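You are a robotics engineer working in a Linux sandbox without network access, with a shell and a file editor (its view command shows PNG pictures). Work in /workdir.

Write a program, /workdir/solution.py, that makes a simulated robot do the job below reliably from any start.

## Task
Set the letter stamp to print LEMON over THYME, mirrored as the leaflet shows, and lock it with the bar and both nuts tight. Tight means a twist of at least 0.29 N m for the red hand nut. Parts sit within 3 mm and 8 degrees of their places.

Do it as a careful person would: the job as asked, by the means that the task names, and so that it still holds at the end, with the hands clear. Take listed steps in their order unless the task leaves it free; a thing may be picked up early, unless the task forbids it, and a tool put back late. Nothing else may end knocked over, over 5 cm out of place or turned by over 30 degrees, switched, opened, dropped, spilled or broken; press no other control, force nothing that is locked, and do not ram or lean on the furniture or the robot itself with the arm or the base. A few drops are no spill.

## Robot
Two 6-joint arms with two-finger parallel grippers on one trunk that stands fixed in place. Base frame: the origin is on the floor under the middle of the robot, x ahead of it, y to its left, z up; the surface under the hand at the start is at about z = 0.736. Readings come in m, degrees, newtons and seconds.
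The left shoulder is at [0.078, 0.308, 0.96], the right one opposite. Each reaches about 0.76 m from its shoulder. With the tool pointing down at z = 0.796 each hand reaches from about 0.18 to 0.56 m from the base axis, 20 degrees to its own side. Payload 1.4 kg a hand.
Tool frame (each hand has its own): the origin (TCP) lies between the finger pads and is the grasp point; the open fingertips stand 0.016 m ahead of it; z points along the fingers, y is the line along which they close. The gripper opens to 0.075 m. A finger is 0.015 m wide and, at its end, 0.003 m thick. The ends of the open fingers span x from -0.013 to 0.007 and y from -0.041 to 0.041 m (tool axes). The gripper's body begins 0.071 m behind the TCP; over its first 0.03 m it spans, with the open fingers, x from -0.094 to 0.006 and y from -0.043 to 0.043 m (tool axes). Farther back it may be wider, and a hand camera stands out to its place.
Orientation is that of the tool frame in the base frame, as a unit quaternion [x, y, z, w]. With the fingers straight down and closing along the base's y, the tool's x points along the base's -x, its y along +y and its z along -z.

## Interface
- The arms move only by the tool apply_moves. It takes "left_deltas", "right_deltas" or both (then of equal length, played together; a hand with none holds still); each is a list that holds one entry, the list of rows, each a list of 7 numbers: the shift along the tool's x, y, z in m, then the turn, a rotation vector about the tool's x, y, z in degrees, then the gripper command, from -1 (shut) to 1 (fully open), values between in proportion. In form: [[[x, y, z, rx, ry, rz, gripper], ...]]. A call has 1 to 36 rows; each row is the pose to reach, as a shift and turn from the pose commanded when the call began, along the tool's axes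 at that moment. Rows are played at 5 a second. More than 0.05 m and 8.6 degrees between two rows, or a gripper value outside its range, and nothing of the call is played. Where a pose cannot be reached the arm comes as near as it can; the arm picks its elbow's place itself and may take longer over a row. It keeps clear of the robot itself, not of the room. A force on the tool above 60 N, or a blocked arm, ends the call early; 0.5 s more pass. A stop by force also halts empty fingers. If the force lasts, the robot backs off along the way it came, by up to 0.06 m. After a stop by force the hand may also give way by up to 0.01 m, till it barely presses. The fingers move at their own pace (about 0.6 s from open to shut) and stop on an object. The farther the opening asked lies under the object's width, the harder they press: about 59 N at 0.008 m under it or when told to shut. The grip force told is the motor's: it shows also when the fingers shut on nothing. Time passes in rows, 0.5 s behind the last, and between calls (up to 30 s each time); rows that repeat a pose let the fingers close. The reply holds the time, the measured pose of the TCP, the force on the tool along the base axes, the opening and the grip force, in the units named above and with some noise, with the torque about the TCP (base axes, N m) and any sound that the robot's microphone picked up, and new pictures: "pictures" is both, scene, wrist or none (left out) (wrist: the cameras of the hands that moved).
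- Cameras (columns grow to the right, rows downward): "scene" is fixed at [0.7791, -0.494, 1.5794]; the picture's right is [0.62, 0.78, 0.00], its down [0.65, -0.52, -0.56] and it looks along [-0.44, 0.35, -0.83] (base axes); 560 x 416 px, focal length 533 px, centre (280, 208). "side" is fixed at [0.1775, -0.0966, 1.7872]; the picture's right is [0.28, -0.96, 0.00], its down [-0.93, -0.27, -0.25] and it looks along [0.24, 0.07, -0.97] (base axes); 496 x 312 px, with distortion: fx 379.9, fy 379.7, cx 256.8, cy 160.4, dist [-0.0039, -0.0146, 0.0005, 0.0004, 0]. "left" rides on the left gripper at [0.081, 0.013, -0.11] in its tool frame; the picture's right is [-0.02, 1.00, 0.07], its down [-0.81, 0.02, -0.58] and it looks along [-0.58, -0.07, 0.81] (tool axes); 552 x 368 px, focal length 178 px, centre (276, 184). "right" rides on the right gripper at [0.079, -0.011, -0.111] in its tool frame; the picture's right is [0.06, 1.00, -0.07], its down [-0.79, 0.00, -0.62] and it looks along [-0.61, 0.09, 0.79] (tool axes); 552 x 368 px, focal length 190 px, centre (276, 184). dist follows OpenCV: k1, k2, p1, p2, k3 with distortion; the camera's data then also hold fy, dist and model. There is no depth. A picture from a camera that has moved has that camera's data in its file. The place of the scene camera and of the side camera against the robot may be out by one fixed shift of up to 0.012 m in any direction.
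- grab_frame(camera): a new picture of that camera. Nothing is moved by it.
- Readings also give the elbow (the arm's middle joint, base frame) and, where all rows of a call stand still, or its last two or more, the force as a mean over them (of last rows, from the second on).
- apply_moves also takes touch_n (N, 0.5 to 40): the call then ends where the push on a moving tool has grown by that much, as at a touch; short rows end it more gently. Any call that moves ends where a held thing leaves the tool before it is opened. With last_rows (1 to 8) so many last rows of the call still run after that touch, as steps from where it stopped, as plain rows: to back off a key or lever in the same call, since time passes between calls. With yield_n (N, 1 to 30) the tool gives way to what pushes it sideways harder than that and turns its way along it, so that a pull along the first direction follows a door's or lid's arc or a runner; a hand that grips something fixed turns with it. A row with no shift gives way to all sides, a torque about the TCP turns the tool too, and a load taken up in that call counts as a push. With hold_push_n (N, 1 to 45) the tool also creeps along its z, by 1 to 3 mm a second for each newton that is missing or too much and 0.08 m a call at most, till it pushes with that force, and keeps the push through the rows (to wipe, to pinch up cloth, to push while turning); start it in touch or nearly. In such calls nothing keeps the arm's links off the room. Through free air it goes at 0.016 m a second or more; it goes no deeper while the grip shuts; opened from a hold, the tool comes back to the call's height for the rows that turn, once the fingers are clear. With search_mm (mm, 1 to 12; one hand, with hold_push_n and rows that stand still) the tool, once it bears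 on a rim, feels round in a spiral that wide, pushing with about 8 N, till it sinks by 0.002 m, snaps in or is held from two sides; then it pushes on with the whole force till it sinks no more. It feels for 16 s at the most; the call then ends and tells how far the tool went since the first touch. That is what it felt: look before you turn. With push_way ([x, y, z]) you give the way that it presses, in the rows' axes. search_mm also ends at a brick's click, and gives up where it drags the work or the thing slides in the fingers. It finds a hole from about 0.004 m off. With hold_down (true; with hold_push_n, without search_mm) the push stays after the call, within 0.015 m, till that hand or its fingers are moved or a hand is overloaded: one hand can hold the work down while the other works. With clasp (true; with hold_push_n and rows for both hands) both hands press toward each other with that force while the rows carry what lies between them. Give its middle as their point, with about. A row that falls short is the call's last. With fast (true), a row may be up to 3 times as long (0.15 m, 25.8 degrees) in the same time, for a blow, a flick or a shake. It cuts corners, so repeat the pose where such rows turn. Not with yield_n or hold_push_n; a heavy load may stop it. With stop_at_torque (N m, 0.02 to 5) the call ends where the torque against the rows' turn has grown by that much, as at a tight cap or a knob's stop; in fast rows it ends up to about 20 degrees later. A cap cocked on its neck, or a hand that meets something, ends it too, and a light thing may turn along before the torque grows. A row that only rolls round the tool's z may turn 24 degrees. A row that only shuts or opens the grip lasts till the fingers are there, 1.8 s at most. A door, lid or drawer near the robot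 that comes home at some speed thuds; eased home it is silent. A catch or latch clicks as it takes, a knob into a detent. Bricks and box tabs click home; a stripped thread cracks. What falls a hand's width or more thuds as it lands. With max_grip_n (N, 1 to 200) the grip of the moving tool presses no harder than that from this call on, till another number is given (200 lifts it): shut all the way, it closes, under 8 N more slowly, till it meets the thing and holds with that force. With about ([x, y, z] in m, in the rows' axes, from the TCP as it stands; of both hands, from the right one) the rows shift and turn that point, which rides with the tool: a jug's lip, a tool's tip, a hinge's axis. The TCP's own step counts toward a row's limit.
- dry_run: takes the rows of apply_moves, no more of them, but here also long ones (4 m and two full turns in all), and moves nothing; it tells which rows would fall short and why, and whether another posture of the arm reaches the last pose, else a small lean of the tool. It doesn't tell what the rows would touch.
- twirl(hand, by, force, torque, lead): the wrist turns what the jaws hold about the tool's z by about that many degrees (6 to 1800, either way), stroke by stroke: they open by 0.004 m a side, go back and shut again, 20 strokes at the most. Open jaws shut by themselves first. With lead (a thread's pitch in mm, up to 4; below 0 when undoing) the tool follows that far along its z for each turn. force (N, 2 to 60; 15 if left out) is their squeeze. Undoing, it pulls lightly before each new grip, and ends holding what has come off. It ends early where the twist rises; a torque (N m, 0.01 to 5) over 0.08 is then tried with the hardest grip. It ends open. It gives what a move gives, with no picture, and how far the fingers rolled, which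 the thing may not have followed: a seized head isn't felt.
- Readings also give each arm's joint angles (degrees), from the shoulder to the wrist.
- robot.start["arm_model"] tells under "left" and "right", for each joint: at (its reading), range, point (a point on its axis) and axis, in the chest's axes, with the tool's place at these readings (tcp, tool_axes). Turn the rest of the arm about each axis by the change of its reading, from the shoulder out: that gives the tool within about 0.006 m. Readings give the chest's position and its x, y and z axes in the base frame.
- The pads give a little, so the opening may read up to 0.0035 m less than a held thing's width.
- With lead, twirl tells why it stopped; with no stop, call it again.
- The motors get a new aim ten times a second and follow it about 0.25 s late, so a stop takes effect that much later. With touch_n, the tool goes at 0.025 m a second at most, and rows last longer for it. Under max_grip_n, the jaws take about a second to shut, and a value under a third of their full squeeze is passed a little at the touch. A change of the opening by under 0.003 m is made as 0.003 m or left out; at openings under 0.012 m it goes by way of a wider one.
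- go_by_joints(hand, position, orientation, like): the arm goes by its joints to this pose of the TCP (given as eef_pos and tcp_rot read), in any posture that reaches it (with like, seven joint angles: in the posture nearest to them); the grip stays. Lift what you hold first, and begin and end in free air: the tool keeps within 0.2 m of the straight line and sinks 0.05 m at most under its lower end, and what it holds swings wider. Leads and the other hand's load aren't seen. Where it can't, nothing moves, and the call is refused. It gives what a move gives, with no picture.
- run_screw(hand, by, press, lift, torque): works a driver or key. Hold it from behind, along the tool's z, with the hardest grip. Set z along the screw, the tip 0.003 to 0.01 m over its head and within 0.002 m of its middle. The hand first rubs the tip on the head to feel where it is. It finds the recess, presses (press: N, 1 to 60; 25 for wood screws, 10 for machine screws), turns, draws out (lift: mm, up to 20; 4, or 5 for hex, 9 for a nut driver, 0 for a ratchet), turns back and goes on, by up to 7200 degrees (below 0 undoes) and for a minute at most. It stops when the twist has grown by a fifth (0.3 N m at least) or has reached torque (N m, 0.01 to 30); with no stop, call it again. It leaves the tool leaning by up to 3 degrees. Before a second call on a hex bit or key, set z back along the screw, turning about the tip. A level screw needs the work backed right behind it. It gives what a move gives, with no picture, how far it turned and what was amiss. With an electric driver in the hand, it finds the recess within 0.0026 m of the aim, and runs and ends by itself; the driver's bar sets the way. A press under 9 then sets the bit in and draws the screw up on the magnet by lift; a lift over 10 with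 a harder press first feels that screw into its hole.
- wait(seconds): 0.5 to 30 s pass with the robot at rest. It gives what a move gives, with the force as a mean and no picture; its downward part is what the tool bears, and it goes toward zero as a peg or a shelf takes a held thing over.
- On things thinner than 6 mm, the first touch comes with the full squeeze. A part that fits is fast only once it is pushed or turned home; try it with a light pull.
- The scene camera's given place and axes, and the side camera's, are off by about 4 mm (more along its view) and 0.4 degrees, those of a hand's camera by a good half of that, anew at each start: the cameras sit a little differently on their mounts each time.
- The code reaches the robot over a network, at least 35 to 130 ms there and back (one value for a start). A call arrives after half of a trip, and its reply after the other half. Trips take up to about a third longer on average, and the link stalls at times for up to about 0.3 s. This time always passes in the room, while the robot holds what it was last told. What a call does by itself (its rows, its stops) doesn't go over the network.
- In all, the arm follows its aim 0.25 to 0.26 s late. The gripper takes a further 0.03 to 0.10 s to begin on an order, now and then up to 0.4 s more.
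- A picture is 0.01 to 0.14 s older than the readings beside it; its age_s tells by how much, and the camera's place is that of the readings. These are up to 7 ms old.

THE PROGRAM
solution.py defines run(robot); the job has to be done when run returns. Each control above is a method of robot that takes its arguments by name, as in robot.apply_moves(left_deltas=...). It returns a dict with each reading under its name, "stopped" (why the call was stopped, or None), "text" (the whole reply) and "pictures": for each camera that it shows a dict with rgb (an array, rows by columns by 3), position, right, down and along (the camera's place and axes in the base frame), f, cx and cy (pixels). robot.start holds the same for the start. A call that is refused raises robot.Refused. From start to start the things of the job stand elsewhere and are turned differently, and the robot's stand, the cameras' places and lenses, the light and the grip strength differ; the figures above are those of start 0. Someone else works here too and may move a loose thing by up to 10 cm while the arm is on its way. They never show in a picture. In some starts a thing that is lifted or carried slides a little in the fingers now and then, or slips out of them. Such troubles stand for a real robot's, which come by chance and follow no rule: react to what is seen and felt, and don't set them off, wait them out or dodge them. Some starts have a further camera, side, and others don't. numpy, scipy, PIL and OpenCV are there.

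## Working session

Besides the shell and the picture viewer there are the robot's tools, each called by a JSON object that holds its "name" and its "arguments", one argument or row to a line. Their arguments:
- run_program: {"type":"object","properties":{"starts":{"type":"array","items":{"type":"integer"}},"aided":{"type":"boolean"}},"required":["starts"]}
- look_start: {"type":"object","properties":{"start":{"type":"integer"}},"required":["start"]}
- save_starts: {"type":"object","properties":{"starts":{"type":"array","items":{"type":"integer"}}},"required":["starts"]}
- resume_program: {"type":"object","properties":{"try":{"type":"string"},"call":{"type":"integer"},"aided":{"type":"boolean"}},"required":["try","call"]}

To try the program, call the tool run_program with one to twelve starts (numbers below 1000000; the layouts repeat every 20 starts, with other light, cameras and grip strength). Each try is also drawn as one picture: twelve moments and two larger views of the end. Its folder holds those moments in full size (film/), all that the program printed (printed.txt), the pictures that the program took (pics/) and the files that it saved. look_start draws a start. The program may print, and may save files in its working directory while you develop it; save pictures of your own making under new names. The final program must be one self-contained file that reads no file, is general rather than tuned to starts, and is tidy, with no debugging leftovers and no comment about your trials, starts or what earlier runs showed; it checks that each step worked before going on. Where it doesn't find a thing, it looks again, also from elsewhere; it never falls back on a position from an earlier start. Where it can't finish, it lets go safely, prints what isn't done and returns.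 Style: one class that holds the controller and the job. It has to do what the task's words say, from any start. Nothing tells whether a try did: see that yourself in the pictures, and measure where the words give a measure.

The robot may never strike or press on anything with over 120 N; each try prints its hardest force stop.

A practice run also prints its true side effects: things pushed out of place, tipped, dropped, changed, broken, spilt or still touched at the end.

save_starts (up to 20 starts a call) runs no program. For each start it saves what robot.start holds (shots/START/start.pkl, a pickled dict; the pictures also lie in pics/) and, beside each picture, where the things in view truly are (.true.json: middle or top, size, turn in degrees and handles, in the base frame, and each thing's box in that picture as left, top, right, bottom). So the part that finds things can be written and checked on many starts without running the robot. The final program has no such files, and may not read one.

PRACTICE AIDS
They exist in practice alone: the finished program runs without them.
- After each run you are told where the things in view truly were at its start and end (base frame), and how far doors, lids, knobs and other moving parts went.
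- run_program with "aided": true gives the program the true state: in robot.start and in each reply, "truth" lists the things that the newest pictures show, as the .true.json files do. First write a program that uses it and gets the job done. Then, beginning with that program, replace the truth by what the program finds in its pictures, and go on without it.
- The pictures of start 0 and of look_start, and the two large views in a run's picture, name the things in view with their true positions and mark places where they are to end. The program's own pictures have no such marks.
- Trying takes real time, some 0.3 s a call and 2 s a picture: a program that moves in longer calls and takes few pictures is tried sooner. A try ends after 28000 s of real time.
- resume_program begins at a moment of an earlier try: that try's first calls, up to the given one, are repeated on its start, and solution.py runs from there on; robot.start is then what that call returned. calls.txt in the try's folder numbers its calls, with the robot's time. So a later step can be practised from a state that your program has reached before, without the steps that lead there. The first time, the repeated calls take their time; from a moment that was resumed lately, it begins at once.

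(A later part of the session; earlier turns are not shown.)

```bash
cd /workdir && cat src/p8_do.py
```

```text
    # ------------------------------------------------------------ picking up and putting down

    def contact_height(self, hand, aimed):
        """How far above the pose aimed at lies what the tool presses on; the readings miss a fifth of the arm's give."""
        return 1.25 * (self.tool(hand) - aimed)[2, 3]

    def touch_down(self, hand, pose, depths=(0.005, 0.009, 0.013)):
        """Lowers the tool past the pose at which it should touch; gives how far above that pose it did."""
        for depth in depths:
            self.glide(hand, shift(z=-depth) @ pose, speed=0.025)
            pressed = self.contact_height(hand, shift(z=-depth) @ pose)
            note("  touch", (pressed - depth) * 1000, "pressed", pressed * 1000, self.reply[hand + "_ft_force"])
            if pressed > 0.003:
                break
        return pressed - depth

    def check_load(self, view):
        """Finds in a picture how the load sits between the fingers."""
        load = self.arms[view.hand].load
        in_tool = altered(view, pose=self.mount(view.hand))
        spread = [0.1, 1, 0.1, 0.1, 0.1, 0.3] if load.name == "bar" else [3, 0.5, 0.3, 0.1, 0.1, 0.1]
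        matches = [match_part(in_tool, load.name, self.scale, shift(slide) @ load.held, spread, (2, 1))
                   for slide in ((0,) if load.name == "bar" else (0, -0.004, 0.004))]
        match = max(matches, key=lambda match: match.score + match.strokes - 40 * abs(match.pose - load.held)[0, 3])
        note("  load", match.score, to_vector(shift(z=-PAD) @ match.pose @ inv(load.held) @ shift(z=PAD)) / VECTOR_UNIT, match.strokes, match.outline)
        snap(match, "load")  #dev
        if match.score > (0.75 if load.name == "nut" else 0.3):
            load.held = match.pose

    def close_in(self, hand, thing, grip, height, least):
        """Takes a look at a thing and moves to that height over its grip; gives the camera's pose."""
        view = self.look(hand)
        if thing is self.stamp:
            self.require_stamp(view)
        elif self.confirm(view, thing) < least:
            thing.checked = False
            raise InterruptedError("a part was not in its place")
        self.settle(hand, shift(z=height) @ thing.pose @ grip, 0.0015 + height / 5)
        return view.pose

    def pick(self, thing, plan):
        """Closes in on a thing by sight, feels for the surface under it if there is room, and lifts it."""
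        hand, arm, grip = plan.hand, self.arms[plan.hand], turn(2, plan.slack) @ plan.grip
        opening = self.opening_for(thing, plan.width)
        low = lowest(thing.pose @ grip, finger_corners(1, 0)) - lowest(thing.pose, self.corners_of(thing.name))
        feel = low < 0.008 or self.feeling_effort(hand, thing.pose @ grip[None], thing, opening) < 12 and thing is not self.stamp
        arm.failed_grasps.append(thing.pose @ grip)
        arm.opening = OPEN
        self.move_over(hand, thing.pose @ grip)
        arm.opening = opening if feel else plan.width + FINGER_ROOM
        self.close_in(hand, thing, grip, 0.025, 0.3)
        eye = self.close_in(hand, thing, grip, max(0.007 - low, 0), 0.12)
        if feel:
            self.glide(hand, shift(z=0.007 - low) @ thing.pose @ grip)
            thing.pose = along_ray(thing.pose, eye, self.touch_down(hand, shift(z=-low) @ thing.pose @ grip))
            self.glide(hand, shift(z=max(0.003 - low, 0)) @ thing.pose @ grip)
            self.close_in(hand, thing, grip, max(0.001 - low, 0), 0)
        tool = self.tool(hand)
        self.set_fingers(hand, SHUT)
        thing.held, thing.width = inv(tool) @ thing.pose @ turn(2, plan.slack), plan.width
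        thing.held[1, 3] = inv(plan.grip)[1, 3]
        note("  grip", self.reply[hand + "_opening"] * 1000, plan.width * 1000, self.reply[hand + "_grasp_force"], (thing.held - inv(plan.grip))[:3, 3] * 1000)
        if not -0.004 < self.reply[hand + "_opening"] - plan.width < 0.0025:
            self.set_fingers(hand, plan.width + FINGER_ROOM)
            thing.checked = False
            raise InterruptedError("the grip missed")
        arm.load = thing
        arm.failed_grasps.pop()
        if thing is not self.stamp:
            self.rise(hand)
            self.check_load(self.look(hand))

    def release(self, hand, room=FINGER_ROOM):
        arm = self.arms[hand]
        load, arm.load = arm.load, None
        load.pose = self.tool(hand) @ load.held
        self.set_fingers(hand, load.width + room)
        self.rise(hand)
        self.set_fingers(hand, OPEN)

    def set_down(self, hand, spot):
        load = self.arms[hand].load
        self.move_over(hand, spot @ inv(load.held))
        view = self.look(hand)
        self.check_load(view)
        self.check_spot(view, load, spot)
        self.settle(hand, shift(z=0.007) @ spot @ inv(load.held), 0.003)
        height = self.touch_down(hand, spot @ inv(load.held))
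        self.glide(hand, shift(z=height - 0.001) @ spot @ inv(load.held))
        self.release(hand)
        load.pose[2, 3] = spot[2, 3]
        load.checked = self.confirm(self.look(hand), load) > 0.3 and load.name != "?"

    def put_aside(self, hand):
        """Puts the load down in the best free place."""
        load = self.arms[hand].load
        spots, costs = self.resting_places(load)
        costs = costs + self.effort(hand, spots @ inv(load.held))
        best = np.argsort(costs)[:100]
        costs = costs[best] + self.crowding(spots[best] @ inv(load.held), load.width + FINGER_ROOM, load)
        if not np.isfinite(costs).any():
            raise RuntimeError(f"there is no room to put the {load.name} down")
        self.set_down(hand, spots[best[costs.argmin()]])

    def require_stamp(self, view):
        """Makes sure that the stamp is still about where it was, and finds how the load sits."""
        before, hand = self.stamp.pose, view.hand
        if self.arms[hand].load:
            self.check_load(view)
        if not self.locate_stamp(view):
            self.search_stamp(hand)
        elif norm((self.stamp.pose - before)[:3, 3]) < 0.02:
            return
        raise InterruptedError("the stamp was not in its place")

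    def arrange_stamp(self):
        """True if the stamp is within good reach; else clears a part out of its way or moves it."""
        pending = self.pending()
        urgent = pending[:1] if pending[0] in TYPE_SEATS else pending
        handy = all(self.seat_effort(seat, self.stamp.pose[None]).min() < 2.5 for seat in urgent)
        if self.fitted and handy and not self.overhangs():
            return True
        plan = self.choose_berth()
        if plan.hand is None:
            return True
        obstacles = sorted(self.in_the_way(plan.spot), key=lambda thing: thing.checked)
        if not obstacles:
            self.move_stamp(plan)
        elif not obstacles[0].checked:
            self.examine(obstacles[0])
        else:
            seat = next(seat for seat in SEATS if kind_of(seat[0]) == kind_of(obstacles[0].name))
            relay = self.plan(obstacles[0], seat, direct=False)
            self.pick(obstacles[0], relay)
            self.set_down(relay.hand, relay.spot)
        return False

    def move_stamp(self, plan):
        self.check_spot(self.view_from_above([plan.hand], plan.spot[:3, 3], 0.24, TRAVEL_HEIGHT) or self.look(plan.hand), self.stamp, plan.spot)
        self.pick(self.stamp, plan)
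        path = self.stamp_path(plan.spot) @ inv(self.stamp.held)
        if BAR_SEAT in self.fitted:
            self.glide(plan.hand, *shift(z=-0.002) @ path[::4], speed=0.04)
        else:
            self.glide(plan.hand, *shift(z=0.018) @ path[::4], speed=0.05)
            self.touch_down(plan.hand, path[-1])
        self.release(plan.hand)
        self.require_stamp(self.look(plan.hand))

    # ------------------------------------------------------------ fitting the parts

    def load_offset(self, hand, seat):
        """Shift and turn of the load from its seat."""
        return to_vector(inv(self.seat_pose(seat)) @ self.tool(hand) @ self.arms[hand].load.held)

    def guide(self, hand, *poses, speed=0.025):
        """Moves the load along straight lines."""
        self.glide(hand, *(pose @ inv(self.arms[hand].load.held) for pose in poses), speed=speed)

    def gauge_load(self, hand, pose):
        """Rests the load in a pose, to learn how far it is from the camera; False if it finds no rest there."""
        load = self.arms[hand].load
        self.guide(hand, shift(z=0.007) @ pose, speed=0.06)
        height, tool = self.touch_down(hand, pose @ inv(load.held), (0.005, 0.009)), self.tool(hand)
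        if height > -0.006:
            load.held = inv(tool) @ along_ray(tool @ load.held, tool @ self.mount(hand), -height)
        return height > -0.006

    def aim_at(self, hand, seat, loose=()):
        """Renews the stamp's pose from close by, but keeps the height at which the seat was felt."""
        felt = self.seat_pose(seat)[2, 3]
        self.locate_stamp(self.look(hand), loose)
        self.stamp.pose = shift(z=felt - self.seat_pose(seat)[2, 3]) @ self.stamp.pose

    def press_along(self, hand, poses):
        """Moves the load through poses; gives the height at which it ends."""
        path = poses @ inv(self.arms[hand].load.held)
        self.follow(hand, path[1:])
        return poses[-1, 2, 3] + self.contact_height(hand, path[-1])

    def insert_block(self, hand, seat, attempt):
        """Dips one corner of the tilted block into the pocket, slides it into the pocket's corner and rights it there.

        That pushes the stamp a little toward the corner's side, so the side with more room is taken.
        """
        def poses(side, *steps):
            return self.seat_pose(seat) @ [dipped(self.scale, side, *step) for step in steps]

        def cost(side):
            pushed = self.stamp.pose @ shift(y=0.008 * side)
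            room = min(self.footing_of(pushed), self.room_at(self.rim_of(pushed), self.stamp).min(), 0.03)
            inward = side * seat[2] < 0
            return (self.effort(hand, poses(side, (0, 0, 0)) @ inv(load.held))[0]
                    + (-1)**attempt * (inward * (1.5 if len(self.fitted) > 4 else 0.2) + ((0.03 - room) / 0.015)**2))

        load = self.arms[hand].load
        side = min((-1, 1), key=cost)
        if not self.gauge_load(hand, *poses(side, (-7, 0, 0, 0))):
            return False
        self.guide(hand, *poses(side, (-5, 0, 5, 0), (0, 4, 5)), speed=0.04)
        self.aim_at(hand, seat)
        path = poses(side, *insertion((3.5, 2, 5, 3.5, 0.5)[attempt]))
        self.settle(hand, path[0] @ inv(load.held), 0.0015)
        height = self.press_along(hand, path) - self.seat_pose(seat)[2, 3]
        note("  insert", side, height * 1000, self.load_offset(hand, seat) / VECTOR_UNIT, self.reply[hand + "_ft_force"], "attempt", attempt)
        return height < 0.004

    def stud_top(self, hand, seat):
        """Pose of the top of the stud that a part goes onto first, turned as the part is then."""
        top = self.seat_pose((None, seat[1] or STUD_X, 0, PLATE + STUD))
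        return upright(hand, top) if seat[0] == "nut" else top

    def hook_on(self, hand, seat, hole=0.0, pitch=0.0):
        """Taps the load on the stud, beside its hole and then in a spiral round it; True once it has sunk onto the stud."""
        def poised(x, y):
            return self.stud_top(hand, seat) @ turn(1, pitch) @ shift(x - hole, y)

        self.guide(hand, shift(z=0.012) @ poised(0, 0), speed=0.06)
        self.aim_at(hand, seat)
        if not self.gauge_load(hand, poised(0.005, 0)):
            return False
        level, grip = 0.0, inv(self.arms[hand].load.held)
        for offset in spiral(0.8 * MM, 20) - [pitch * 0.1 * MM, 0]:
            self.glide(hand, shift(z=0.007) @ self.tool(hand), shift(z=level + 0.007) @ poised(*offset) @ grip)
            self.aim_at(hand, seat)
            self.settle(hand, shift(z=level + 0.005) @ poised(*offset) @ grip, 0.0015)
            rise = self.touch_down(hand, shift(z=level) @ poised(*offset) @ grip, [0.006])
            note("  tap", offset * 1000, rise * 1000, self.load_offset(hand, seat)[:3] * 1000, spy(self, hand, seat))
            if rise < -0.0018:
                self.aim_at(hand, seat)
                miss = (self.tool(hand) @ inv(grip) @ shift(hole) - self.stud_top(hand, seat))[:2, 3]
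                note("  miss", miss * 1000)
                return norm(miss) < 0.007
            level += rise if rise > 0.002 else rise / 2
        return False

    def feel(self, hand, pose, most=0.0):
        """How far above a pose the shut fingertips touch something that stands `most` above it at the most."""
        self.arms[hand].opening = SHUT
        self.move_over(hand, pose)
        self.settle(hand, shift(z=most + 0.008) @ pose, 0.002)
        return self.touch_down(hand, pose, np.arange(0.005 - most, 0.016, 0.005))

    def rub_home(self, hand):
        """Rubs with the fingertips on the far end of the bar until it lies as low as the plate beside it says it should."""
        beside = self.on_far_end() @ shift(0.016, [-0.022, 0.022], self.size_of("bar")[2])
        pose = shift(z=self.feel(hand, beside[self.effort(hand, beside).argmin()])) @ self.on_far_end()
        height, angles = self.feel(hand, pose, STUD * MM), np.linspace(0, 4 * np.pi, 21)
        for radius in (0.004, 0.004, 0.006, 0.006, 0.008, 0.008):
            note("  bar end", height * 1000)
            if height < 0.003:
                break
            self.follow(hand, shift(radius * np.cos(angles), radius * np.sin(angles), height - 0.004) @ pose)
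            height += self.touch_down(hand, shift(z=height) @ pose, np.arange(0.005, height + 0.012, 0.006))
        return -0.005 < height < 0.003

    def lay_bar(self, hand, seat, attempt):
        """Hooks the held end of the bar onto its stud and lowers the bar between the rows."""
        hole = STUD_X * self.scale * MM
        if not self.hook_on(hand, seat, hole, BAR_PITCH):
            return False
        for steps, short in ((SINKING, 0.005), (wobble(LOWERING, [3.5, 0, 0, 0, 0], 14), 0.012)):
            path = hooked(self.stud_top(hand, seat), hole, *steps.T)
            height = self.press_along(hand, path) - path[-1, 2, 3]
            note("  lower", height * 1000, self.load_offset(hand, seat) / VECTOR_UNIT, self.reply[hand + "_ft_force"], spy(self, hand, seat))
            if height > short:
                raise InterruptedError("the bar did not go down")
        return True

    def on_far_end(self, stamps=None):
        """The tool's pose in which the fingertips rest on the far end of the seated bar."""
        return self.seat_pose((None, -56, 0, PLATE + SIZE["bar"][2]), stamps) @ DOWN @ shift(z=-TIP)

    def start_nut(self, hand, seat, attempt):
        """Sets the nut on its stud and turns it a little under light pressure, so that the thread takes."""
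        if not self.hook_on(hand, seat):
            return False
        self.press_along(hand, upright(hand, shift(z=-0.009) @ self.stud_top(hand, seat), 30 * ease(8)))
        note("  started", spy(self, hand, seat))
        return True

    def is_seated(self, hand, seat):
        """Whether the part that has just been let go is in its seat: the bar is felt, the others are looked at."""
        if seat[0] == "bar":
            self.aim_at(hand, seat, (seat,))
            return self.rub_home(hand)
        for roll in (None, 0, 70, -70):
            view = self.look(hand) if roll is None else self.view_from_above(
                [hand], self.seat_pose(seat)[:3, 3], 0.18, TRAVEL_HEIGHT, roll)
            if view and self.locate_stamp(view, (seat,)):
                if seat[0] == "nut":
                    found = sight(view, "nut", self.seat_pose(seat)[:3, 3] + [0, 0, 0.005], 0.01, self.scale, 1.0)
                    note("  nut seen", [(f.quality, (f.pose - self.seat_pose(seat))[:3, 3] * 1000) for f in found])
                    return True
                if shows_letter(view, seat[0], self.seat_pose(seat), self.scale):
                    return True
                note("  letter not read", roll)
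        return False

    def take_back(self, hand, thing, seat):
        """Grips a part again that is not in its seat as it should be."""
        self.rise(hand)
        self.arms[hand].opening = thing.width + 0.01
        self.move_over(hand, self.seat_pose(seat) @ inv(thing.held))
        self.aim_at(hand, seat, (seat,))
        for height in (0.02, 0):
            self.settle(hand, self.seat_pose(seat) @ shift(z=height) @ inv(thing.held), 0.002)
        self.set_fingers(hand, SHUT)
        self.arms[hand].load = thing

    def brace_stamp(self, hand, seat):
        """Stands the shut fingers beside the stamp's far end and leaves them there."""
        self.require_stamp(self.view_from_above([hand], self.middle_of(self.stamp), 0.2, TRAVEL_HEIGHT) or self.look(hand))
        poses, costs = (values[0] for values in self.bracing_effort(hand, seat, self.stamp.pose[None]))
        pose = poses[(costs + self.crowding(poses, SHUT, self.stamp)).argmin()]
        off = shift(*0.012 * np.sign(seat[1]) * self.stamp.pose[:2, 1])
        self.arms[hand].opening = SHUT
        self.move_over(hand, off @ pose)
        self.glide(hand, off @ pose, pose)
        self.arms[hand].parked = True

    def turn_nut(self, hand, poses, drag):
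        """Turns the held nut by half a turn, or in small steps from where it resists; gives the twist that it took at the end."""
        roll, twist = -90, 0.0
        while roll < 82 and twist < TIGHT:
            rolls = np.linspace(roll, 90, 2 + int(90 - roll) // 6)
            resisted = not self.follow(hand, poses(rolls, -0.004), stop_at_torque=0.25)
            roll = max(roll, to_vector(inv(poses(0)) @ self.tool(hand))[5]) if resisted else 90
            twist = 0.0 if resisted else self.reply[hand + "_torque"][2] - drag
            note("  stroke", resisted, roll, twist, self.reply[hand + "_opening"] * 1000, self.reply[hand + "_ft_force"], spy(self, hand, self.pending()[0]))
            while (resisted or 0.15 < twist < TIGHT) and roll < 100:
                resisted, roll = False, roll + 4
                self.follow(hand, poses(np.array([roll - 2, roll]), -0.004))
                twist = self.reply[hand + "_torque"][2] - drag
                note("  step", roll, twist, self.reply[hand + "_ft_force"], self.reply[other_than(hand) + "_ft_force"])
        if twist > 0.1:
            self.glide(hand, poses(roll - 10 * twist), speed=0.02)
        return twist

    def tighten(self, seat):
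        """Screws a nut down in half turns until the twist has risen enough, while the other hand braces the stamp."""
        def poses(roll, lift=0.0):
            return upright(hand, shift(z=height + lift) @ self.seat_pose(seat), roll) @ grip

        hand, grips = HANDS[self.seat_effort(seat, self.stamp.pose[None]).argmin()], grips_of("nut", self.scale)
        grip, (width, _, thickness) = grips.poses[grips.fitting.argmin()], self.size_of("nut")
        height, drags = 0.0, [0.1]
        self.brace_stamp(other_than(hand), seat)
        self.move_over(hand, poses(0))
        self.require_stamp(self.look(hand))
        height = self.feel(hand, poses(0, thickness - lowest(grip, finger_corners(1, 0))), 0.006)
        self.set_fingers(hand, width + FINGER_ROOM)
        self.aim_at(hand, seat)
        for _ in range(24):
            self.glide(hand, shift(z=0.022) @ self.tool(hand), poses(0, 0.022), poses(-90, 0.022), speed=0.1)
            self.glide(hand, poses(-90))
            self.set_fingers(hand, SHUT)
            if abs(self.reply[hand + "_opening"] - width) > 0.004:
                raise InterruptedError("the grip missed the nut")
            twist = self.turn_nut(hand, poses, np.median(drags))
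            if twist < 0.1:
                drags.append(self.reply[hand + "_torque"][2])
                height -= THREAD / 2 * MM
            self.set_fingers(hand, width + FINGER_ROOM)
            if twist >= TIGHT:
                self.tight += (seat,)
                note("TIGHT", twist, spy(self, hand, seat))
                return
        raise InterruptedError("the nut did not tighten")

    def fit_part(self, seat):
        """Fits a part, or else brings it to where it can be taken in a better grip."""
        self.berth = self.stamp.pose
        thing = self.find(seat[0])
        plan = self.plan(thing, seat, direct=thing.name == seat[0])
        self.pick(thing, plan)
        hand = plan.hand
        if plan.spot is not None:
            self.set_down(hand, plan.spot)
            return
        way = {"block": self.insert_block, "bar": self.lay_bar, "nut": self.start_nut}[kind_of(seat[0])]
        for attempt in range(5):
            place = upright(hand, self.seat_pose(seat)) if seat[0] == "nut" else self.seat_pose(seat)
            self.move_over(hand, place @ inv(thing.held))
            self.require_stamp(self.look(hand))
            if way(hand, seat, attempt):
                break
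        else:
            raise InterruptedError("a part did not go in")
        self.release(hand, 0.007)
        if not self.is_seated(hand, seat):
            self.take_back(hand, thing, seat)
            raise InterruptedError("a part was not in its seat")
        self.forget(thing)
        self.fitted += (seat,)
        note("FITTED", seat, seated(self, seat))

    # ------------------------------------------------------------ the job

    def recover(self):
        """Frees and raises both hands."""
        for hand, arm in self.arms.items():
            load, opening = arm.load, self.reply[hand + "_opening"]
            if load and opening < 0.4 * load.width:
                arm.load, load.checked = None, False
                load.pose = shift(*(self.tool(hand) @ load.held)[:2, 3], self.table) @ turn(2, heading((self.tool(hand) @ load.held)[:, 0]))
                note("DROPPED", load.name)
            elif load and load is self.stamp:
                self.touch_down(hand, shift(z=self.table - (self.tool(hand) @ load.held)[2, 3]) @ self.tool(hand))
                self.release(hand)
            elif load:
                self.put_aside(hand)
            elif arm.opening == SHUT and opening > 0.003:
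                self.set_fingers(hand, opening + 0.008)
            self.rise(hand)

    def advance(self):
        """Takes the next step of the job."""
        seat = self.pending()[0]
        if self.ground is None:
            self.look_round()
        elif self.arrange_stamp():
            (self.tighten if seat in self.fitted else self.fit_part)(seat)

    def work(self):
        restore(self)  #dev
        steps = Counter()
        while self.pending():
            steps[self.pending()[0]] += 1
            if steps[self.pending()[0]] > (14 if self.fitted else 30):
                raise RuntimeError("there were too many setbacks")
            try:
                self.recover()
                keep(self)  #dev
                self.advance()
            except (InterruptedError, self.robot.Refused) as setback:
                note("SETBACK", setback)

    def withdraw(self):
        """Lets go of everything and takes both hands clear."""
        for _ in range(3):
            with suppress(InterruptedError, RuntimeError, self.robot.Refused):
                self.recover()
                keep(self)  #dev
                for hand in HANDS:
                    self.arms[hand].opening, self.arms[hand].parked = OPEN, False
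                    self.park(hand)
                return

    def run(self):
        try:
            self.work()
        except RuntimeError as reason:
            note("GAVE UP", reason)
            print(f"Not done, as {reason}: " + ", ".join(seat[0] for seat in self.pending()))
        self.withdraw()


def run(robot):
    StampSetter(robot).run()
```

```bash
cd /workdir && cat src/p5_job.py src/p6_look.py
```

```text
# ---------------------------------------------------------------- the controller and the job

OPEN, SHUT = 0.075, 0.0
FINGER_ROOM = 0.016
ROUGH_TABLE_HEIGHT = 0.736
TRAVEL_HEIGHT = 0.072
GROUND_CELL = 0.004
RELAY_COST = 4.0
TIGHT = 0.42
PARK = {hand: shift(0.28, 1.15 * ARM_BASE[hand][1], 0.95) @ DOWN for hand in HANDS}


class StampSetter:
    """A step that meets a setback raises InterruptedError and is begun again; RuntimeError gives the job up."""

    def __init__(self, robot):
        self.robot, self.reply = robot, robot.start
        self.table, self.scale = ROUGH_TABLE_HEIGHT, 1.0
        self.things, self.fitted, self.tight, self.arms = [], (), (), {}
        self.stamp = self.berth = self.ground = self.middle = None
        self.limits = (0.5, -0.4, 0.4)
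        for hand in HANDS:
            mount = inv(self.read_pose(hand)) @ camera_pose(robot.grab_frame(camera=hand)["pictures"][hand])
            self.arms[hand] = SimpleNamespace(aim=self.read_pose(hand), opening=OPEN, given_mount=mount, parked=False,
                                              errors=np.zeros(len(ERROR_SPREAD)), load=None, failed_grasps=[])

    # ------------------------------------------------------------ readings

    def read_pose(self, hand):
        pose = shift(*self.reply[hand + "_eef_pos"])
        pose[:3, :3] = Rotation.from_quat(self.reply[hand + "_tcp_rot"]).as_matrix()
        return pose

    def true_pose(self, hand, joints):
        return forward(hand, joints + joint_error(self.arms[hand].errors, joints))

    def tool(self, hand):
        return self.true_pose(hand, inverse(hand, self.read_pose(hand)))

    def joints_for(self, hand, poses):
        joints, errors = inverse(hand, poses), self.arms[hand].errors
        return joints - joint_error(errors, joints - joint_error(errors, joints))

    def mount(self, hand):
        arm = self.arms[hand]
        return arm.given_mount @ from_vector(arm.errors[10:] * VECTOR_UNIT)

    def size_of(self, name):
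        return np.multiply(SIZE[kind_of(name)], self.scale * MM)

    def corners_of(self, name, margin=0.0):
        length, width, height = self.size_of(name)
        return np.array([(*p, z) for p in rectangle(length + 2 * margin, width + 2 * margin) for z in (-margin, height + margin)])

    def seat_pose(self, seat, stamp=None):
        return (self.stamp.pose if stamp is None else stamp) @ shift(*np.multiply(seat[1:], self.scale * MM))

    def pending(self):
        """The seats that are not done with, in their order."""
        return [seat for seat in SEATS if seat not in (self.tight if seat[0] == "nut" else self.fitted)]

    def look(self, hand):
        """A picture from a hand's camera, without the fingers and the gripper's body."""
        tool, opening = self.tool(hand), self.reply[hand + "_opening"]
        view = make_view(self.robot.grab_frame(camera=hand)["pictures"][hand], tool @ self.mount(hand))
        body = list(product((-0.09, 0.014), (-0.048, 0.048), (-0.066, -0.16)))
        for corners in (finger_corners(-1, opening), finger_corners(1, opening), body):
            hide(view, apply(tool, corners))
        view.hand, view.joints = hand, inverse(hand, self.read_pose(hand))
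        return view

    # ------------------------------------------------------------ moving

    def play(self, hand, joints, **options):
        """Runs through rows of joint angles; False if one of the stops in `options` ended them early."""
        arm = self.arms[hand]
        poses = forward(hand, np.clip(joints, JOINT_LOW - 4, JOINT_HIGH + 4))
        for first in range(0, len(poses), 36):
            part = poses[first:first + 36]
            rows = [[*row, 2 * arm.opening / OPEN - 1] for row in to_vector(inv(arm.aim) @ part).tolist()]
            self.reply = self.robot.apply_moves(**{hand + "_deltas": [rows]}, fast=not options, **options)
            ended = self.reply["stopped"] or "out of reach" in self.reply["text"]
            arm.aim, arm.parked = self.read_pose(hand) if ended else part[-1], False
            if arm.load and self.reply[hand + "_opening"] < 0.4 * arm.load.width:
                raise InterruptedError("the load slipped out")
            if ended and not options:
                raise InterruptedError(self.reply["stopped"] or "out of reach")
            if ended:
                return False
        return True

    def set_fingers(self, hand, opening):
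        """Opens or shuts the fingers, with the arm's aim eased to where the arm is."""
        arm, joints = self.arms[hand], inverse(hand, self.read_pose(hand))
        if norm((arm.aim - self.read_pose(hand))[:3, 3]) > 0.002 and opening > arm.opening:
            self.play(hand, [joints])
        arm.opening = opening
        self.play(hand, [joints, joints])

    def follow(self, hand, poses, **options):
        """Moves the tool through poses; each joint's aim leads by what its friction and its delay (in rows) hold it back."""
        joints = self.joints_for(hand, np.concatenate([[self.tool(hand)], poses, poses[-1:]]))
        steps = np.diff(joints, axis=0)
        lead = JOINT_FRICTION * np.clip(steps[:-1] / 0.002, -1, 1) + JOINT_DELAY * steps[1:]
        return self.play(hand, joints[1:-1] + lead, **options)

    def glide(self, hand, *goals, speed=0.06):
        """Moves the tool along straight lines."""
        lines = []
        for begin, end in zip((self.tool(hand), *goals), goals):
            way = norm(to_vector(inv(begin) @ end) * [1, 1, 1, MM, MM, MM])
            lines.append(between(begin, end, ease(round(2.5 + 5 * way / speed))[1:]))
        self.follow(hand, np.concatenate(lines))

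    def settle(self, hand, goal, tolerance=0.001):
        """Brings the tool to a pose in free air as closely as the joints allow."""
        for _ in range(3):
            q0 = inverse(hand, self.read_pose(hand))  #dev
            self.glide(hand, goal)
            note("  settle", (goal - self.tool(hand))[:3, 3] * 1000, "dq", self.joints_for(hand, goal) - q0, "res", self.joints_for(hand, goal) - inverse(hand, self.read_pose(hand)))
            if norm((goal - self.tool(hand))[:3, 3]) < tolerance:
                break

    def riding_points(self, hand):
        """Outermost points of a hand and of its load, in the tool's frame."""
        arm = self.arms[hand]
        parts = [HAND_OUTLINE, finger_corners(-1, arm.opening), finger_corners(1, arm.opening)]
        if arm.load:
            parts.append(apply(arm.load.held, self.corners_of(arm.load.name)))
        return np.concatenate(parts)

    def raised(self, hand, pose):
        """The pose above this one from which a hand may travel; where room is short there, it lies a little aside."""
        rise, offsets = max(0.0, self.table + TRAVEL_HEIGHT - lowest(pose, self.riding_points(hand))), spiral(0.003, 1000)
        poses = shift(*offsets.T, rise) @ pose
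        return poses[(strain(hand, self.joints_for(hand, poses)) + norm(offsets, axis=1) / 0.035).argmin()]

    def rise(self, hand):
        tool = self.tool(hand)
        above = self.raised(hand, tool)
        way = (above - tool)[:3, 3]
        if way[2] > 0.005:
            clear = [shift(z=min(way[2], 0.03)) @ tool] if norm(way[:2]) > 0.004 else []
            self.glide(hand, *clear, above, speed=0.1)

    def travel(self, hand, goal):
        """Goes by the joints to a pose in free air, clear of the trunk and no lower than the straight line."""
        if goal is not PARK[hand]:
            self.park(other_than(hand))
        self.rise(hand)
        begin, end = inverse(hand, self.arms[hand].aim), self.joints_for(hand, goal)
        for count in range(2, 80):
            share = ease(count)
            poses = self.true_pose(hand, begin + share[:, None] * (end - begin))
            low = lowest(poses, self.riding_points(hand))
            poses[:, 2, 3] += np.maximum(low[0] + share * (low[-1] - low[0]) - low, 0)
            poses[:, 0, 3] += np.maximum(0.015 - trunk_room(hand, self.joints_for(hand, poses)), 0)
            steps = to_vector(inv(poses[:-1]) @ poses[1:])
            if max(norm(steps[:, :3], axis=1).max() / 0.05, norm(steps[:, 3:], axis=1).max() / 21) < min(count / 7, 1)**2:
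                break
        self.play(hand, self.joints_for(hand, np.concatenate([poses[1:], poses[-1:]])))

    def move_over(self, hand, pose):
        self.travel(hand, self.raised(hand, pose))

    def park(self, hand):
        if not self.arms[hand].parked:
            self.travel(hand, PARK[hand])
            self.arms[hand].parked = True

    def in_bounds(self, hand, poses):
        """Whether the hand keeps off the other hand, the table and whatever stands round the things."""
        x, y, z = np.moveaxis(carry_points(poses, HAND_OUTLINE), -1, 0)
        far, right, left = self.limits
        return ((x < far + 0.3 * (z - self.table)) & (y > right) & (y < left)
                & (y * np.sign(ARM_BASE[hand][1]) > -0.22) & (z > self.table)).all(-1)

    def view_from_above(self, hands, spot, distance, floor, roll=None):
        """A picture of a spot by the hand that is best placed, with no part of it under `floor`; None if out of reach."""
        tilts, rolls, ahead, aside = grid(range(-20, 61, 10), range(-100, 101, 20), (5, 15, 25), range(-45, 46, 15))
        choices = []
        for hand in hands:
            poses = turn(2, heading(spot - ARM_BASE[hand])) @ turn(1, -tilts) @ turn(2, rolls) @ DOWN
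            rays = (poses @ turn(1, -ahead) @ turn(0, aside))[:, :3, 2]
            poses[:, :3, 3] = spot - poses[:, :3, :3] @ self.mount(hand)[:3, 3]
            away = (self.table + floor - lowest(poses, self.riding_points(hand))) / np.maximum(-rays[:, 2], 1e-3)
            away = np.maximum(away, distance)
            poses[:, :3, 3] -= rays * away[:, None]
            change = rolls - (-inverse(hand, self.arms[hand].aim)[5] if roll is None else roll)
            cost = (5 * away + 5 * (1 + rays[:, 2]) + abs(change) / 120 + (aside / 60)**2 + ((ahead - 15) / 25)**2
                    + 0.2 * strain(hand, self.joints_for(hand, poses)) + np.where(self.in_bounds(hand, poses), 0, np.inf))
            choices.append((cost.min(), hand, poses[cost.argmin()]))
        cost, hand, pose = min(choices)
        if np.isinf(cost):
            return None
        self.rise(hand)
        self.arms[hand].opening = SHUT if self.arms[hand].load else OPEN
        self.travel(hand, pose)
        return self.look(hand)

    # ------------------------------------------------------------ the look round

    def spot_stamp(self):
        """Rough pose of the stamp: the one on which the cameras agree best."""
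        shape, found = shape_of("stamp", self.scale, self.fitted), []
        for camera in self.robot.start["pictures"]:
            if camera in HANDS:
                view = self.look(camera)
            else:
                picture = self.robot.grab_frame(camera=camera)["pictures"][camera]
                view = make_view(picture, camera_pose(picture))
            poses = shift(0.5, 0, self.table) @ turn(2, np.arange(-180, 0, 10))
            for likeness, guess in seek(view, shape, poses, self.table + PLATE * MM, 0.36, 0.003, 3):
                match = fit(view, shape, guess, [15, 15, 15, 3, 3, 10])
                found.append((likeness * (0.3 + match.score) * match.seen, guess))
        support = [sum(score for score, other in found if norm(other[:3, 3] - pose[:3, 3]) < 0.04) + own for own, pose in found]
        note("spot", max(support, default=0))
        return found[np.argmax(support)][1] if max(support, default=0) > 0.7 else None

    def survey(self, x, y):
        """Pictures of the table round a point, from many postures of both arms."""
        views = []
        for hand in HANDS:
            side = np.sign(ARM_BASE[hand][1])
            across = np.linspace(np.clip(y + side * 0.4, -0.48, 0.48), y / 2 + side * 0.04, 4)
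            spots = ([(x - 0.14, y, 0) for y in across] + [(x, y, side * roll) for roll in (-80, 0, 80)]
                     + [(x + 0.1, y, side * 70) for y in across[::-1]] + [(x - 0.02, y, side * -60) for y in across[:3]])
            views += [self.view_from_above([hand], np.array([*spot, self.table + PLATE * MM]), 0.19, 0.11, roll)
                      for *spot, roll in spots]
        return [view for view in views if view]

    def place_of(self, sighting):
        """Pose of what a picture showed, by the present knowledge of the arm's errors and the parts' scale."""
        local = sighting.local.copy()
        local[:3, 3] *= self.scale / sighting.scale
        return sighting.view.pose @ local

    def calibrate(self, views, groups):
        """Finds the arms' errors, the table's height and the parts' scale with which the sightings of each thing agree."""
        sightings = [sighting for group in groups for sighting in group]
        owner = np.repeat(np.arange(len(groups)), [len(group) for group in groups])
        local = np.array([sighting.local for sighting in sightings])
        joints = np.array([sighting.view.joints for sighting in sightings])
        hands = np.array([sighting.view.hand for sighting in sightings])
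        scales = np.array([sighting.scale for sighting in sightings])
        noise = np.diag(np.square([0.8, 0.8, 0.8, 0.25, 0.25, 0.25]))
        weights = np.array([inv(np.linalg.cholesky(inv(sighting.firmness + 1e-4 * np.eye(6)) + noise)) for sighting in sightings])
        yaws = np.array([heading(self.place_of(sighting)[:, 0]) for sighting in sightings])
        periods = np.array([SYMMETRY.get(sighting.name, 180) for sighting in sightings])
        places = np.array([[*self.place_of(group[0])[:2, 3] / MM, 0, heading(self.place_of(group[0])[:, 0])] for group in groups])
        flips = np.round((yaws - places[owner, 3]) / periods) * periods
        lifts = np.array([0.3 if group[0].name == "stamp" else 2.0 for group in groups])

        def adopt(values):
            for hand, errors in zip(HANDS, values[2:34].reshape(2, -1)):
                self.arms[hand].errors = errors * ERROR_SPREAD
            self.table, self.scale = ROUGH_TABLE_HEIGHT + 0.007 * values[0], 1 + 0.05 * values[1]
            return values[34:].reshape(-1, 4)

        def residuals(values, tolerance):
            x, y, lift, yaw = adopt(values)[owner].T
            seen = local.copy()
            seen[:, :3, 3] *= (self.scale / scales)[:, None]
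            for hand in HANDS:
                seen[hands == hand] = self.true_pose(hand, joints[hands == hand]) @ self.mount(hand) @ seen[hands == hand]
            error = to_vector(shift(-x * MM, -y * MM, -self.table - lift * MM) @ seen @ turn(2, -yaw - flips)) / VECTOR_UNIT
            error = np.einsum("nij,nj->ni", weights, error)
            error /= (1 + (error**2).sum(1, keepdims=True) / tolerance**2)**0.42
            return np.concatenate([error.ravel(), values[:34], values[36::4] / lifts])

        values = np.concatenate([[(self.table - ROUGH_TABLE_HEIGHT) / 0.007, (self.scale - 1) / 0.05],
                                 *(self.arms[hand].errors / ERROR_SPREAD for hand in HANDS), places.ravel()])
< truncated lines 275-284 >
...self.scale, fitted)
        found = [item for rise in rises
                 for item in seek(view, shape, shift(z=rise) @ poses, poses[0, 2, 3] + rise + PLATE * MM, reach, 0.003)]
        likeness, guess = max(found, key=lambda item: item[0], default=(0, None))
        spread = [15, 15, 15, 4, 4, 10] if len(rises) > 1 else [8, 8, 2, 0.4, 0.4, 6]
        return [match_part(view, "stamp", self.scale, guess, spread, (2, 1), fitted)] if likeness > 0.3 else []

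    def group(self, sightings, tolerance, label=str):
        """Sightings that show one and the same thing, the clearest first."""
        groups = []
        for sighting in sorted(sightings, key=lambda sighting: -sighting.quality):
            gaps = [norm((self.place_of(sighting) - self.place_of(group[0]))[:2, 3])
                    if label(group[0].name) == label(sighting.name) else np.inf for group in groups]
            if min(gaps, default=np.inf) < tolerance:
                groups[np.argmin(gaps)].append(sighting)
            else:
                groups.append([sighting])
        return groups

    def sight_all(self, views, kinds):
        return [sighting for view, kind in product(views, kinds)
                for sighting in sight(view, kind, np.array([*view.pose[:2, 3], self.table]), 0.24, self.scale, 2.0)]

    def middle_of(self, thing):
        return apply(thing.pose, [0, 0, self.size_of(thing.name)[2] / 2])

    def enlist(self, views, sightings):
        """Adds the things that the sightings show, and as unread blocks of no trust whatever else stands out."""
        clutter, places = mosaic(views, np.array([*self.middle, self.table + 0.008]), GROUND_CELL, standing_out)
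        clutter, found = blur(clutter, 1.5), []
        for group in self.group(sightings, 0.008, kind_of):
            weights = np.array([0.55 * item.quality**3 * (0.25 / norm(item.local[:3, 3]))**4 for item in group])
            votes = [weights[[other.name == item.name for other in group]].sum() for item in group]
            best = group[np.argmax(votes + 0.01 * weights)]
            if max(votes) > 0.6 or self.ground_at(clutter, self.place_of(best)[:3, 3]) > 0.2:
                found.append(SimpleNamespace(name=best.name, pose=self.place_of(best), trust=max(votes), checked=False))
        found.sort(key=lambda thing: (thing.name != "stamp", -thing.trust))
        found += [SimpleNamespace(name="?", pose=shift(*places[at][:2], self.table), trust=0.0, checked=False)
                  for at in peaks(clutter, 0.25, 3, 80)]
        for thing in found:
            x, y = thing.pose[:2, 3] - self.middle
            room = self.room_at(thing.pose[:3, 3], trust=-1)
            if room > 0.004 if thing.trust > 0.3 else room > 0.011 and -0.28 < x < 0.26 and abs(y) < 0.55:
                self.things.append(thing)

    def map_ground(self, views):
        """Maps the mats and how far each point of the table lies from an edge of a mat or of the known table."""
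        plan, places = mosaic(views, np.array([*self.middle, self.table]), GROUND_CELL,
                              lambda tone: np.dstack([tone[..., 1] - tone[..., 0], np.gradient(tone, axis=1)]))
        x, y = places[..., 0], places[..., 1]
        sure = np.array([self.middle_of(thing) for thing in self.things if thing.trust > 0.3])
        low, high = sure.min(0), np.maximum(sure.max(0), self.middle_of(self.stamp) + 0.09)
        self.limits = [high[0] + 0.025, min(self.limits[1], low[1] - 0.06), max(self.limits[2], high[1] + 0.06)]
        mats = np.zeros(x.shape, np.uint8)
        green = (plan[..., 0] > 0.4) & (x > low[0]) & (x < self.limits[0])
        for outline in cv2.findContours(green.astype(np.uint8), cv2.RETR_EXTERNAL, cv2.CHAIN_APPROX_SIMPLE)[0]:
            if cv2.contourArea(outline) * GROUND_CELL**2 > 0.003:
                cv2.fillConvexPoly(mats, np.round(cv2.boxPoints(cv2.minAreaRect(outline))).astype(np.int32), 1)
        edges = []
        for slope in np.arange(-0.2, 0.2, 0.01):
            nearest = (sure[:, 0] - slope * sure[:, 1]).min()
            line = np.round((nearest - x + slope * y) / GROUND_CELL)
            edges += [(norm(plan[line == k, 1:].clip(-0.1, 0.1).sum(0)), slope, nearest - k * GROUND_CELL) for k in range(4, 36)]
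        _, slope, front = max(edges)
        note("front edge", slope, front, max(edges)[0], np.median([e[0] for e in edges]))
        inside = x - slope * y - front
        known = (inside > 0.008) & (x < high[0]) & (y > low[1] - 0.1) & (y < high[1] + 0.1)
        footing = sum(ndimage.distance_transform_edt(known & (mats == on), GROUND_CELL) for on in (0, 1))
        self.ground = SimpleNamespace(places=places, mats=mats, footing=footing, inside=inside)

    def ground_at(self, layer, points):
        """Values of a map of the table at the given points."""
        cells = np.round((points[..., :2] - self.middle) / GROUND_CELL * [1, -1]).astype(int) + len(layer) // 2
        return layer[cells[..., 1].clip(0, len(layer) - 1), cells[..., 0].clip(0, len(layer) - 1)]

    def look_round(self):
        """Finds the stamp, then the arms' errors, the loose parts and the free table."""
        for hand in HANDS:
            self.park(hand)
        rough = self.spot_stamp()
        if rough is None:
            for hand in HANDS:
                self.view_from_above([hand], np.array([0.48, ARM_BASE[hand][1] / 3, self.table]), 0.3, 0.15)
                rough = self.spot_stamp() if rough is None else rough
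        if rough is None:
            raise RuntimeError("the stamp is not in view")
        self.middle = rough[:2, 3]
        self.limits = rough[[0, 1, 1], 3] + [0.11, -0.48, 0.48]
        views = self.survey(*self.middle)
        self.views = views  #dev
        stamps = [sighting for view in views
                  for sighting in self.sight_stamp(view, (), rough @ turn(2, [-7, 0, 7]), 0.09, np.arange(-0.03, 0.04, 0.012))
                  if sighting.quality > 0.6]
        if len(stamps) < 3:
            raise InterruptedError("the stamp was not seen clearly")
        self.calibrate(views, [max(self.group(stamps, 0.06), key=len)])
        parts = self.sight_all(views, ("block", "nut", "bar"))
        for tolerance in (0.02, 0.01):
            self.calibrate(views, [group for group in self.group(stamps + parts, tolerance) if len(group) > 2])
        self.enlist(views, max(self.group(stamps, 0.008), key=len) + parts)
        self.stamp = self.things[0]
        self.map_ground(views)
        note("things", *[f"{t.name}:{t.trust:.2f}{versus(self, t)}" for t in self.things if t.trust or "FALSE" not in versus(self, t)], len(self.things))
        note("errors", *[self.arms[h].errors for h in HANDS])

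    # ------------------------------------------------------------ keeping track of things

    def hide_load(self, view):
        load = self.arms[view.hand].load
        if load:
            fingers = np.concatenate([finger_corners(side, load.width) for side in (-1, 1)])
            for corners in (apply(load.held, self.corners_of(load.name, 0.003)), fingers):
                hide(view, apply(self.tool(view.hand), corners))

    def locate_stamp(self, view, loose=()):
        """Renews the stamp's pose from a picture, with `loose` parts lying on it; False if the picture doesn't show it."""
        self.hide_load(view)
        fitted = self.fitted + loose
        guess = shift(*self.stamp.pose[:2, 3], self.table) @ turn(2, heading(self.stamp.pose[:, 0]))
        found = [match_part(view, "stamp", self.scale, guess, [8, 8, 2, 0.4, 0.4, 4], (2, 1), fitted)]
        found += self.sight_stamp(view, fitted, guess @ turn(2, [-5, 0, 5]), 0.03)
        if max(sighting.quality for sighting in found) < 0.55:
            found += self.sight_stamp(view, fitted, guess @ turn(2, np.arange(0, 360, 6)), 0.25)
        best = max(found, key=lambda sighting: sighting.quality)
        note("  stamp", [f.quality for f in found], best.seen, to_vector(inv(guess) @ best.pose) / VECTOR_UNIT)
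        if best.quality > 0.42:
            self.stamp.pose = nearest_turn("stamp", best.pose, guess)
        return best.quality > 0.42

    def search_stamp(self, hand):
        """Looks for the stamp from higher up and from several sides, also where the fixed cameras see it."""
        for roll, distance in product((0, 70, -70), (0.28, 0.2)):
            rough = self.spot_stamp() if roll and distance < 0.25 else None
            if rough is not None:
                self.stamp.pose = nearest_turn("stamp", rough, self.stamp.pose)
            view = self.view_from_above([hand], self.stamp.pose[:3, 3], distance, TRAVEL_HEIGHT, roll)
            if view and self.locate_stamp(view):
                return
        raise RuntimeError("the stamp is not in view")

    def confirm(self, view, thing):
        """Refines a loose thing's place from a close picture; gives how clearly the picture shows it there, turned that way.

        The thing is sought on the level, or, if it is seen from low down, on a slope that faces the camera.
        """
        ray = (thing.pose - view.pose)[:3, 3]
        line = view.pose[:3, 3] + np.outer(np.linspace(0, 0.93, 30), ray)
        for other in self.things:
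            if other is not thing and other.trust > 0.3 and gap(line, other.pose, self.size_of(other.name)).min() < 0.003:
                hide(view, apply(other.pose, self.corners_of(other.name, 0.001)))
        slope = max(0.0, 45 - np.degrees(np.arcsin(-ray[2] / norm(ray))))
        frame = turn(1, slope) @ turn(2, -heading(ray))
        view, pose = altered(view, pose=frame @ view.pose), frame @ thing.pose
        top = apply(pose, [0, 0, self.size_of(thing.name)[2]])[2]
        found = seek(view, shape_of(thing.name, self.scale), pose[None], top, 0.014, 0.002 if thing.name == "bar" else 0.001)
        matches = [match_part(view, thing.name, self.scale, guess, (4, 4, 0.1, 0.05, 0.05, 0.3 if slope else 1.5))
                   for guess in [pose] + [guess for _, guess in found]]
        best = max(matches, key=lambda match: match.quality)
        note("  confirm", thing.name, [m.quality for m in matches], best.score, best.detail, best.seen, to_vector(inv(pose) @ best.pose) / VECTOR_UNIT)
        snap(best, "confirm")  #dev
        if best.quality > 0.3:
            thing.pose = inv(frame) @ best.pose
        return best.quality

    def check_spot(self, view, thing, spot):
        """Makes sure that the table is bare where a thing is to be put; any edge there is marked on the map."""
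        self.hide_load(view)
        for other in self.things:
            if other.trust > 0.3 and other is not self.arms[view.hand].load:
                hide(view, apply(other.pose, self.corners_of(other.name, 0.006) * [1, 1, 1 + (other is self.stamp)]))
        light, clear, places = plan_view(view, spot[:3, 3], 0.11, 0.002)
        edges = places[(norm(edge_field(np.log(light + 0.004)), axis=2) > 0.17**2) & (cv2.erode(np.uint8(clear), disc(2)) > 0)]
        edges = edges[gap(edges, spot, self.size_of(thing.name)) < 0.005]
        if len(edges) > 8:
            for edge in edges:
                self.ground.footing = np.minimum(self.ground.footing, norm(self.ground.places - edge, axis=2) - 0.006).clip(0)
            raise InterruptedError("the place was not free")

    def sight_near(self, view, thing):
        """The best sighting at a thing's place, or else one nearby that may be the same part and is not known as another."""
        def plausible(sighting):
            middle = self.middle_of(sighting)
            return (self.room_at(middle, thing, 0.3) > 0.004 and self.ground_at(self.ground.inside, middle) > -0.01
                    and (norm((middle - centre)[:2]) < 0.03 or len({thing.name, sighting.name} - {"?"}) < 2))

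        centre, kind = self.middle_of(thing), kind_of(thing.name)
        centre[2] = self.table + self.ground_at(self.ground.mats, centre) * MAT * MM
        for reach in (0.02, 0.14)[:1 + (thing.trust > 0.3)]:
            found = [sighting for kind in ((kind, "?") if kind == "block" else (kind,))
                     for sighting in sight(view, kind, centre, reach, self.scale) if plausible(sighting)]
            note("  near", thing.name, reach, [(f.name, f.quality) for f in found])
            if found:
                return max(found, key=lambda sighting: sighting.quality - 0.1 * (sighting.name == "?"))
        return None

    def examine(self, thing):
        """Looks at a thing from several sides until two readings agree; strikes it off the list if it isn't there."""
        readings, seen = [altered(thing)], False
        for roll in (None, -60, 60, 0):
            view = self.view_from_above(HANDS, self.middle_of(thing), 0.15, TRAVEL_HEIGHT, roll)
            best = view and self.sight_near(view, thing)
            if best:
                thing.name, thing.pose, thing.checked, seen = best.name, best.pose, True, True
                note("  at", versus(self, thing))
                if any(alike(best, reading, 0.008) for reading in readings):
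                    thing.trust, self.limits[0] = 1.0, max(self.limits[0], thing.pose[0, 3] + 0.025)
                    return
                readings.append(best)
            elif not seen and (thing.trust <= 0.3 or roll is not None):
                break
        thing.trust = 0.1
        if not seen:
            self.forget(thing)

    def forget(self, thing):
        self.things = [other for other in self.things if other is not thing]

    def find(self, name):
        """The loose part of that name, or else a block that has yet to be stood up and read."""
        wanted, kind = [seat[0] for seat in self.pending()], kind_of(name)
        for searches in range(3):
            if searches:
                views = self.survey(*self.middle + [0.06 * (3 - 2 * searches), 0])
                self.things = [thing for thing in self.things if thing.trust > 0.3 and kind_of(thing.name) != kind]
                self.enlist(views, self.sight_all(views, [kind]))
            while True:
                known = [thing for thing in self.things if thing.trust > 0.3 and kind_of(thing.name) == kind]
                names = [thing.name for thing in known]
                for thing in known:
                    if thing.name == name and thing.checked:
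                        return thing
                doubtful = [thing for thing in self.things if kind_of(thing.name) == kind and not thing.checked
                            and (thing.trust or "?" not in names)
                            and (thing.name == name or thing.trust < 0.6 or names.count(thing.name) > wanted.count(thing.name))]
                if not doubtful:
                    break
                self.examine(max(doubtful, key=lambda thing: (thing.name == name, thing.name in wanted, thing.trust)))
            if "?" in names:
                return known[names.index("?")]
        raise RuntimeError(f"no {name} was found")
```

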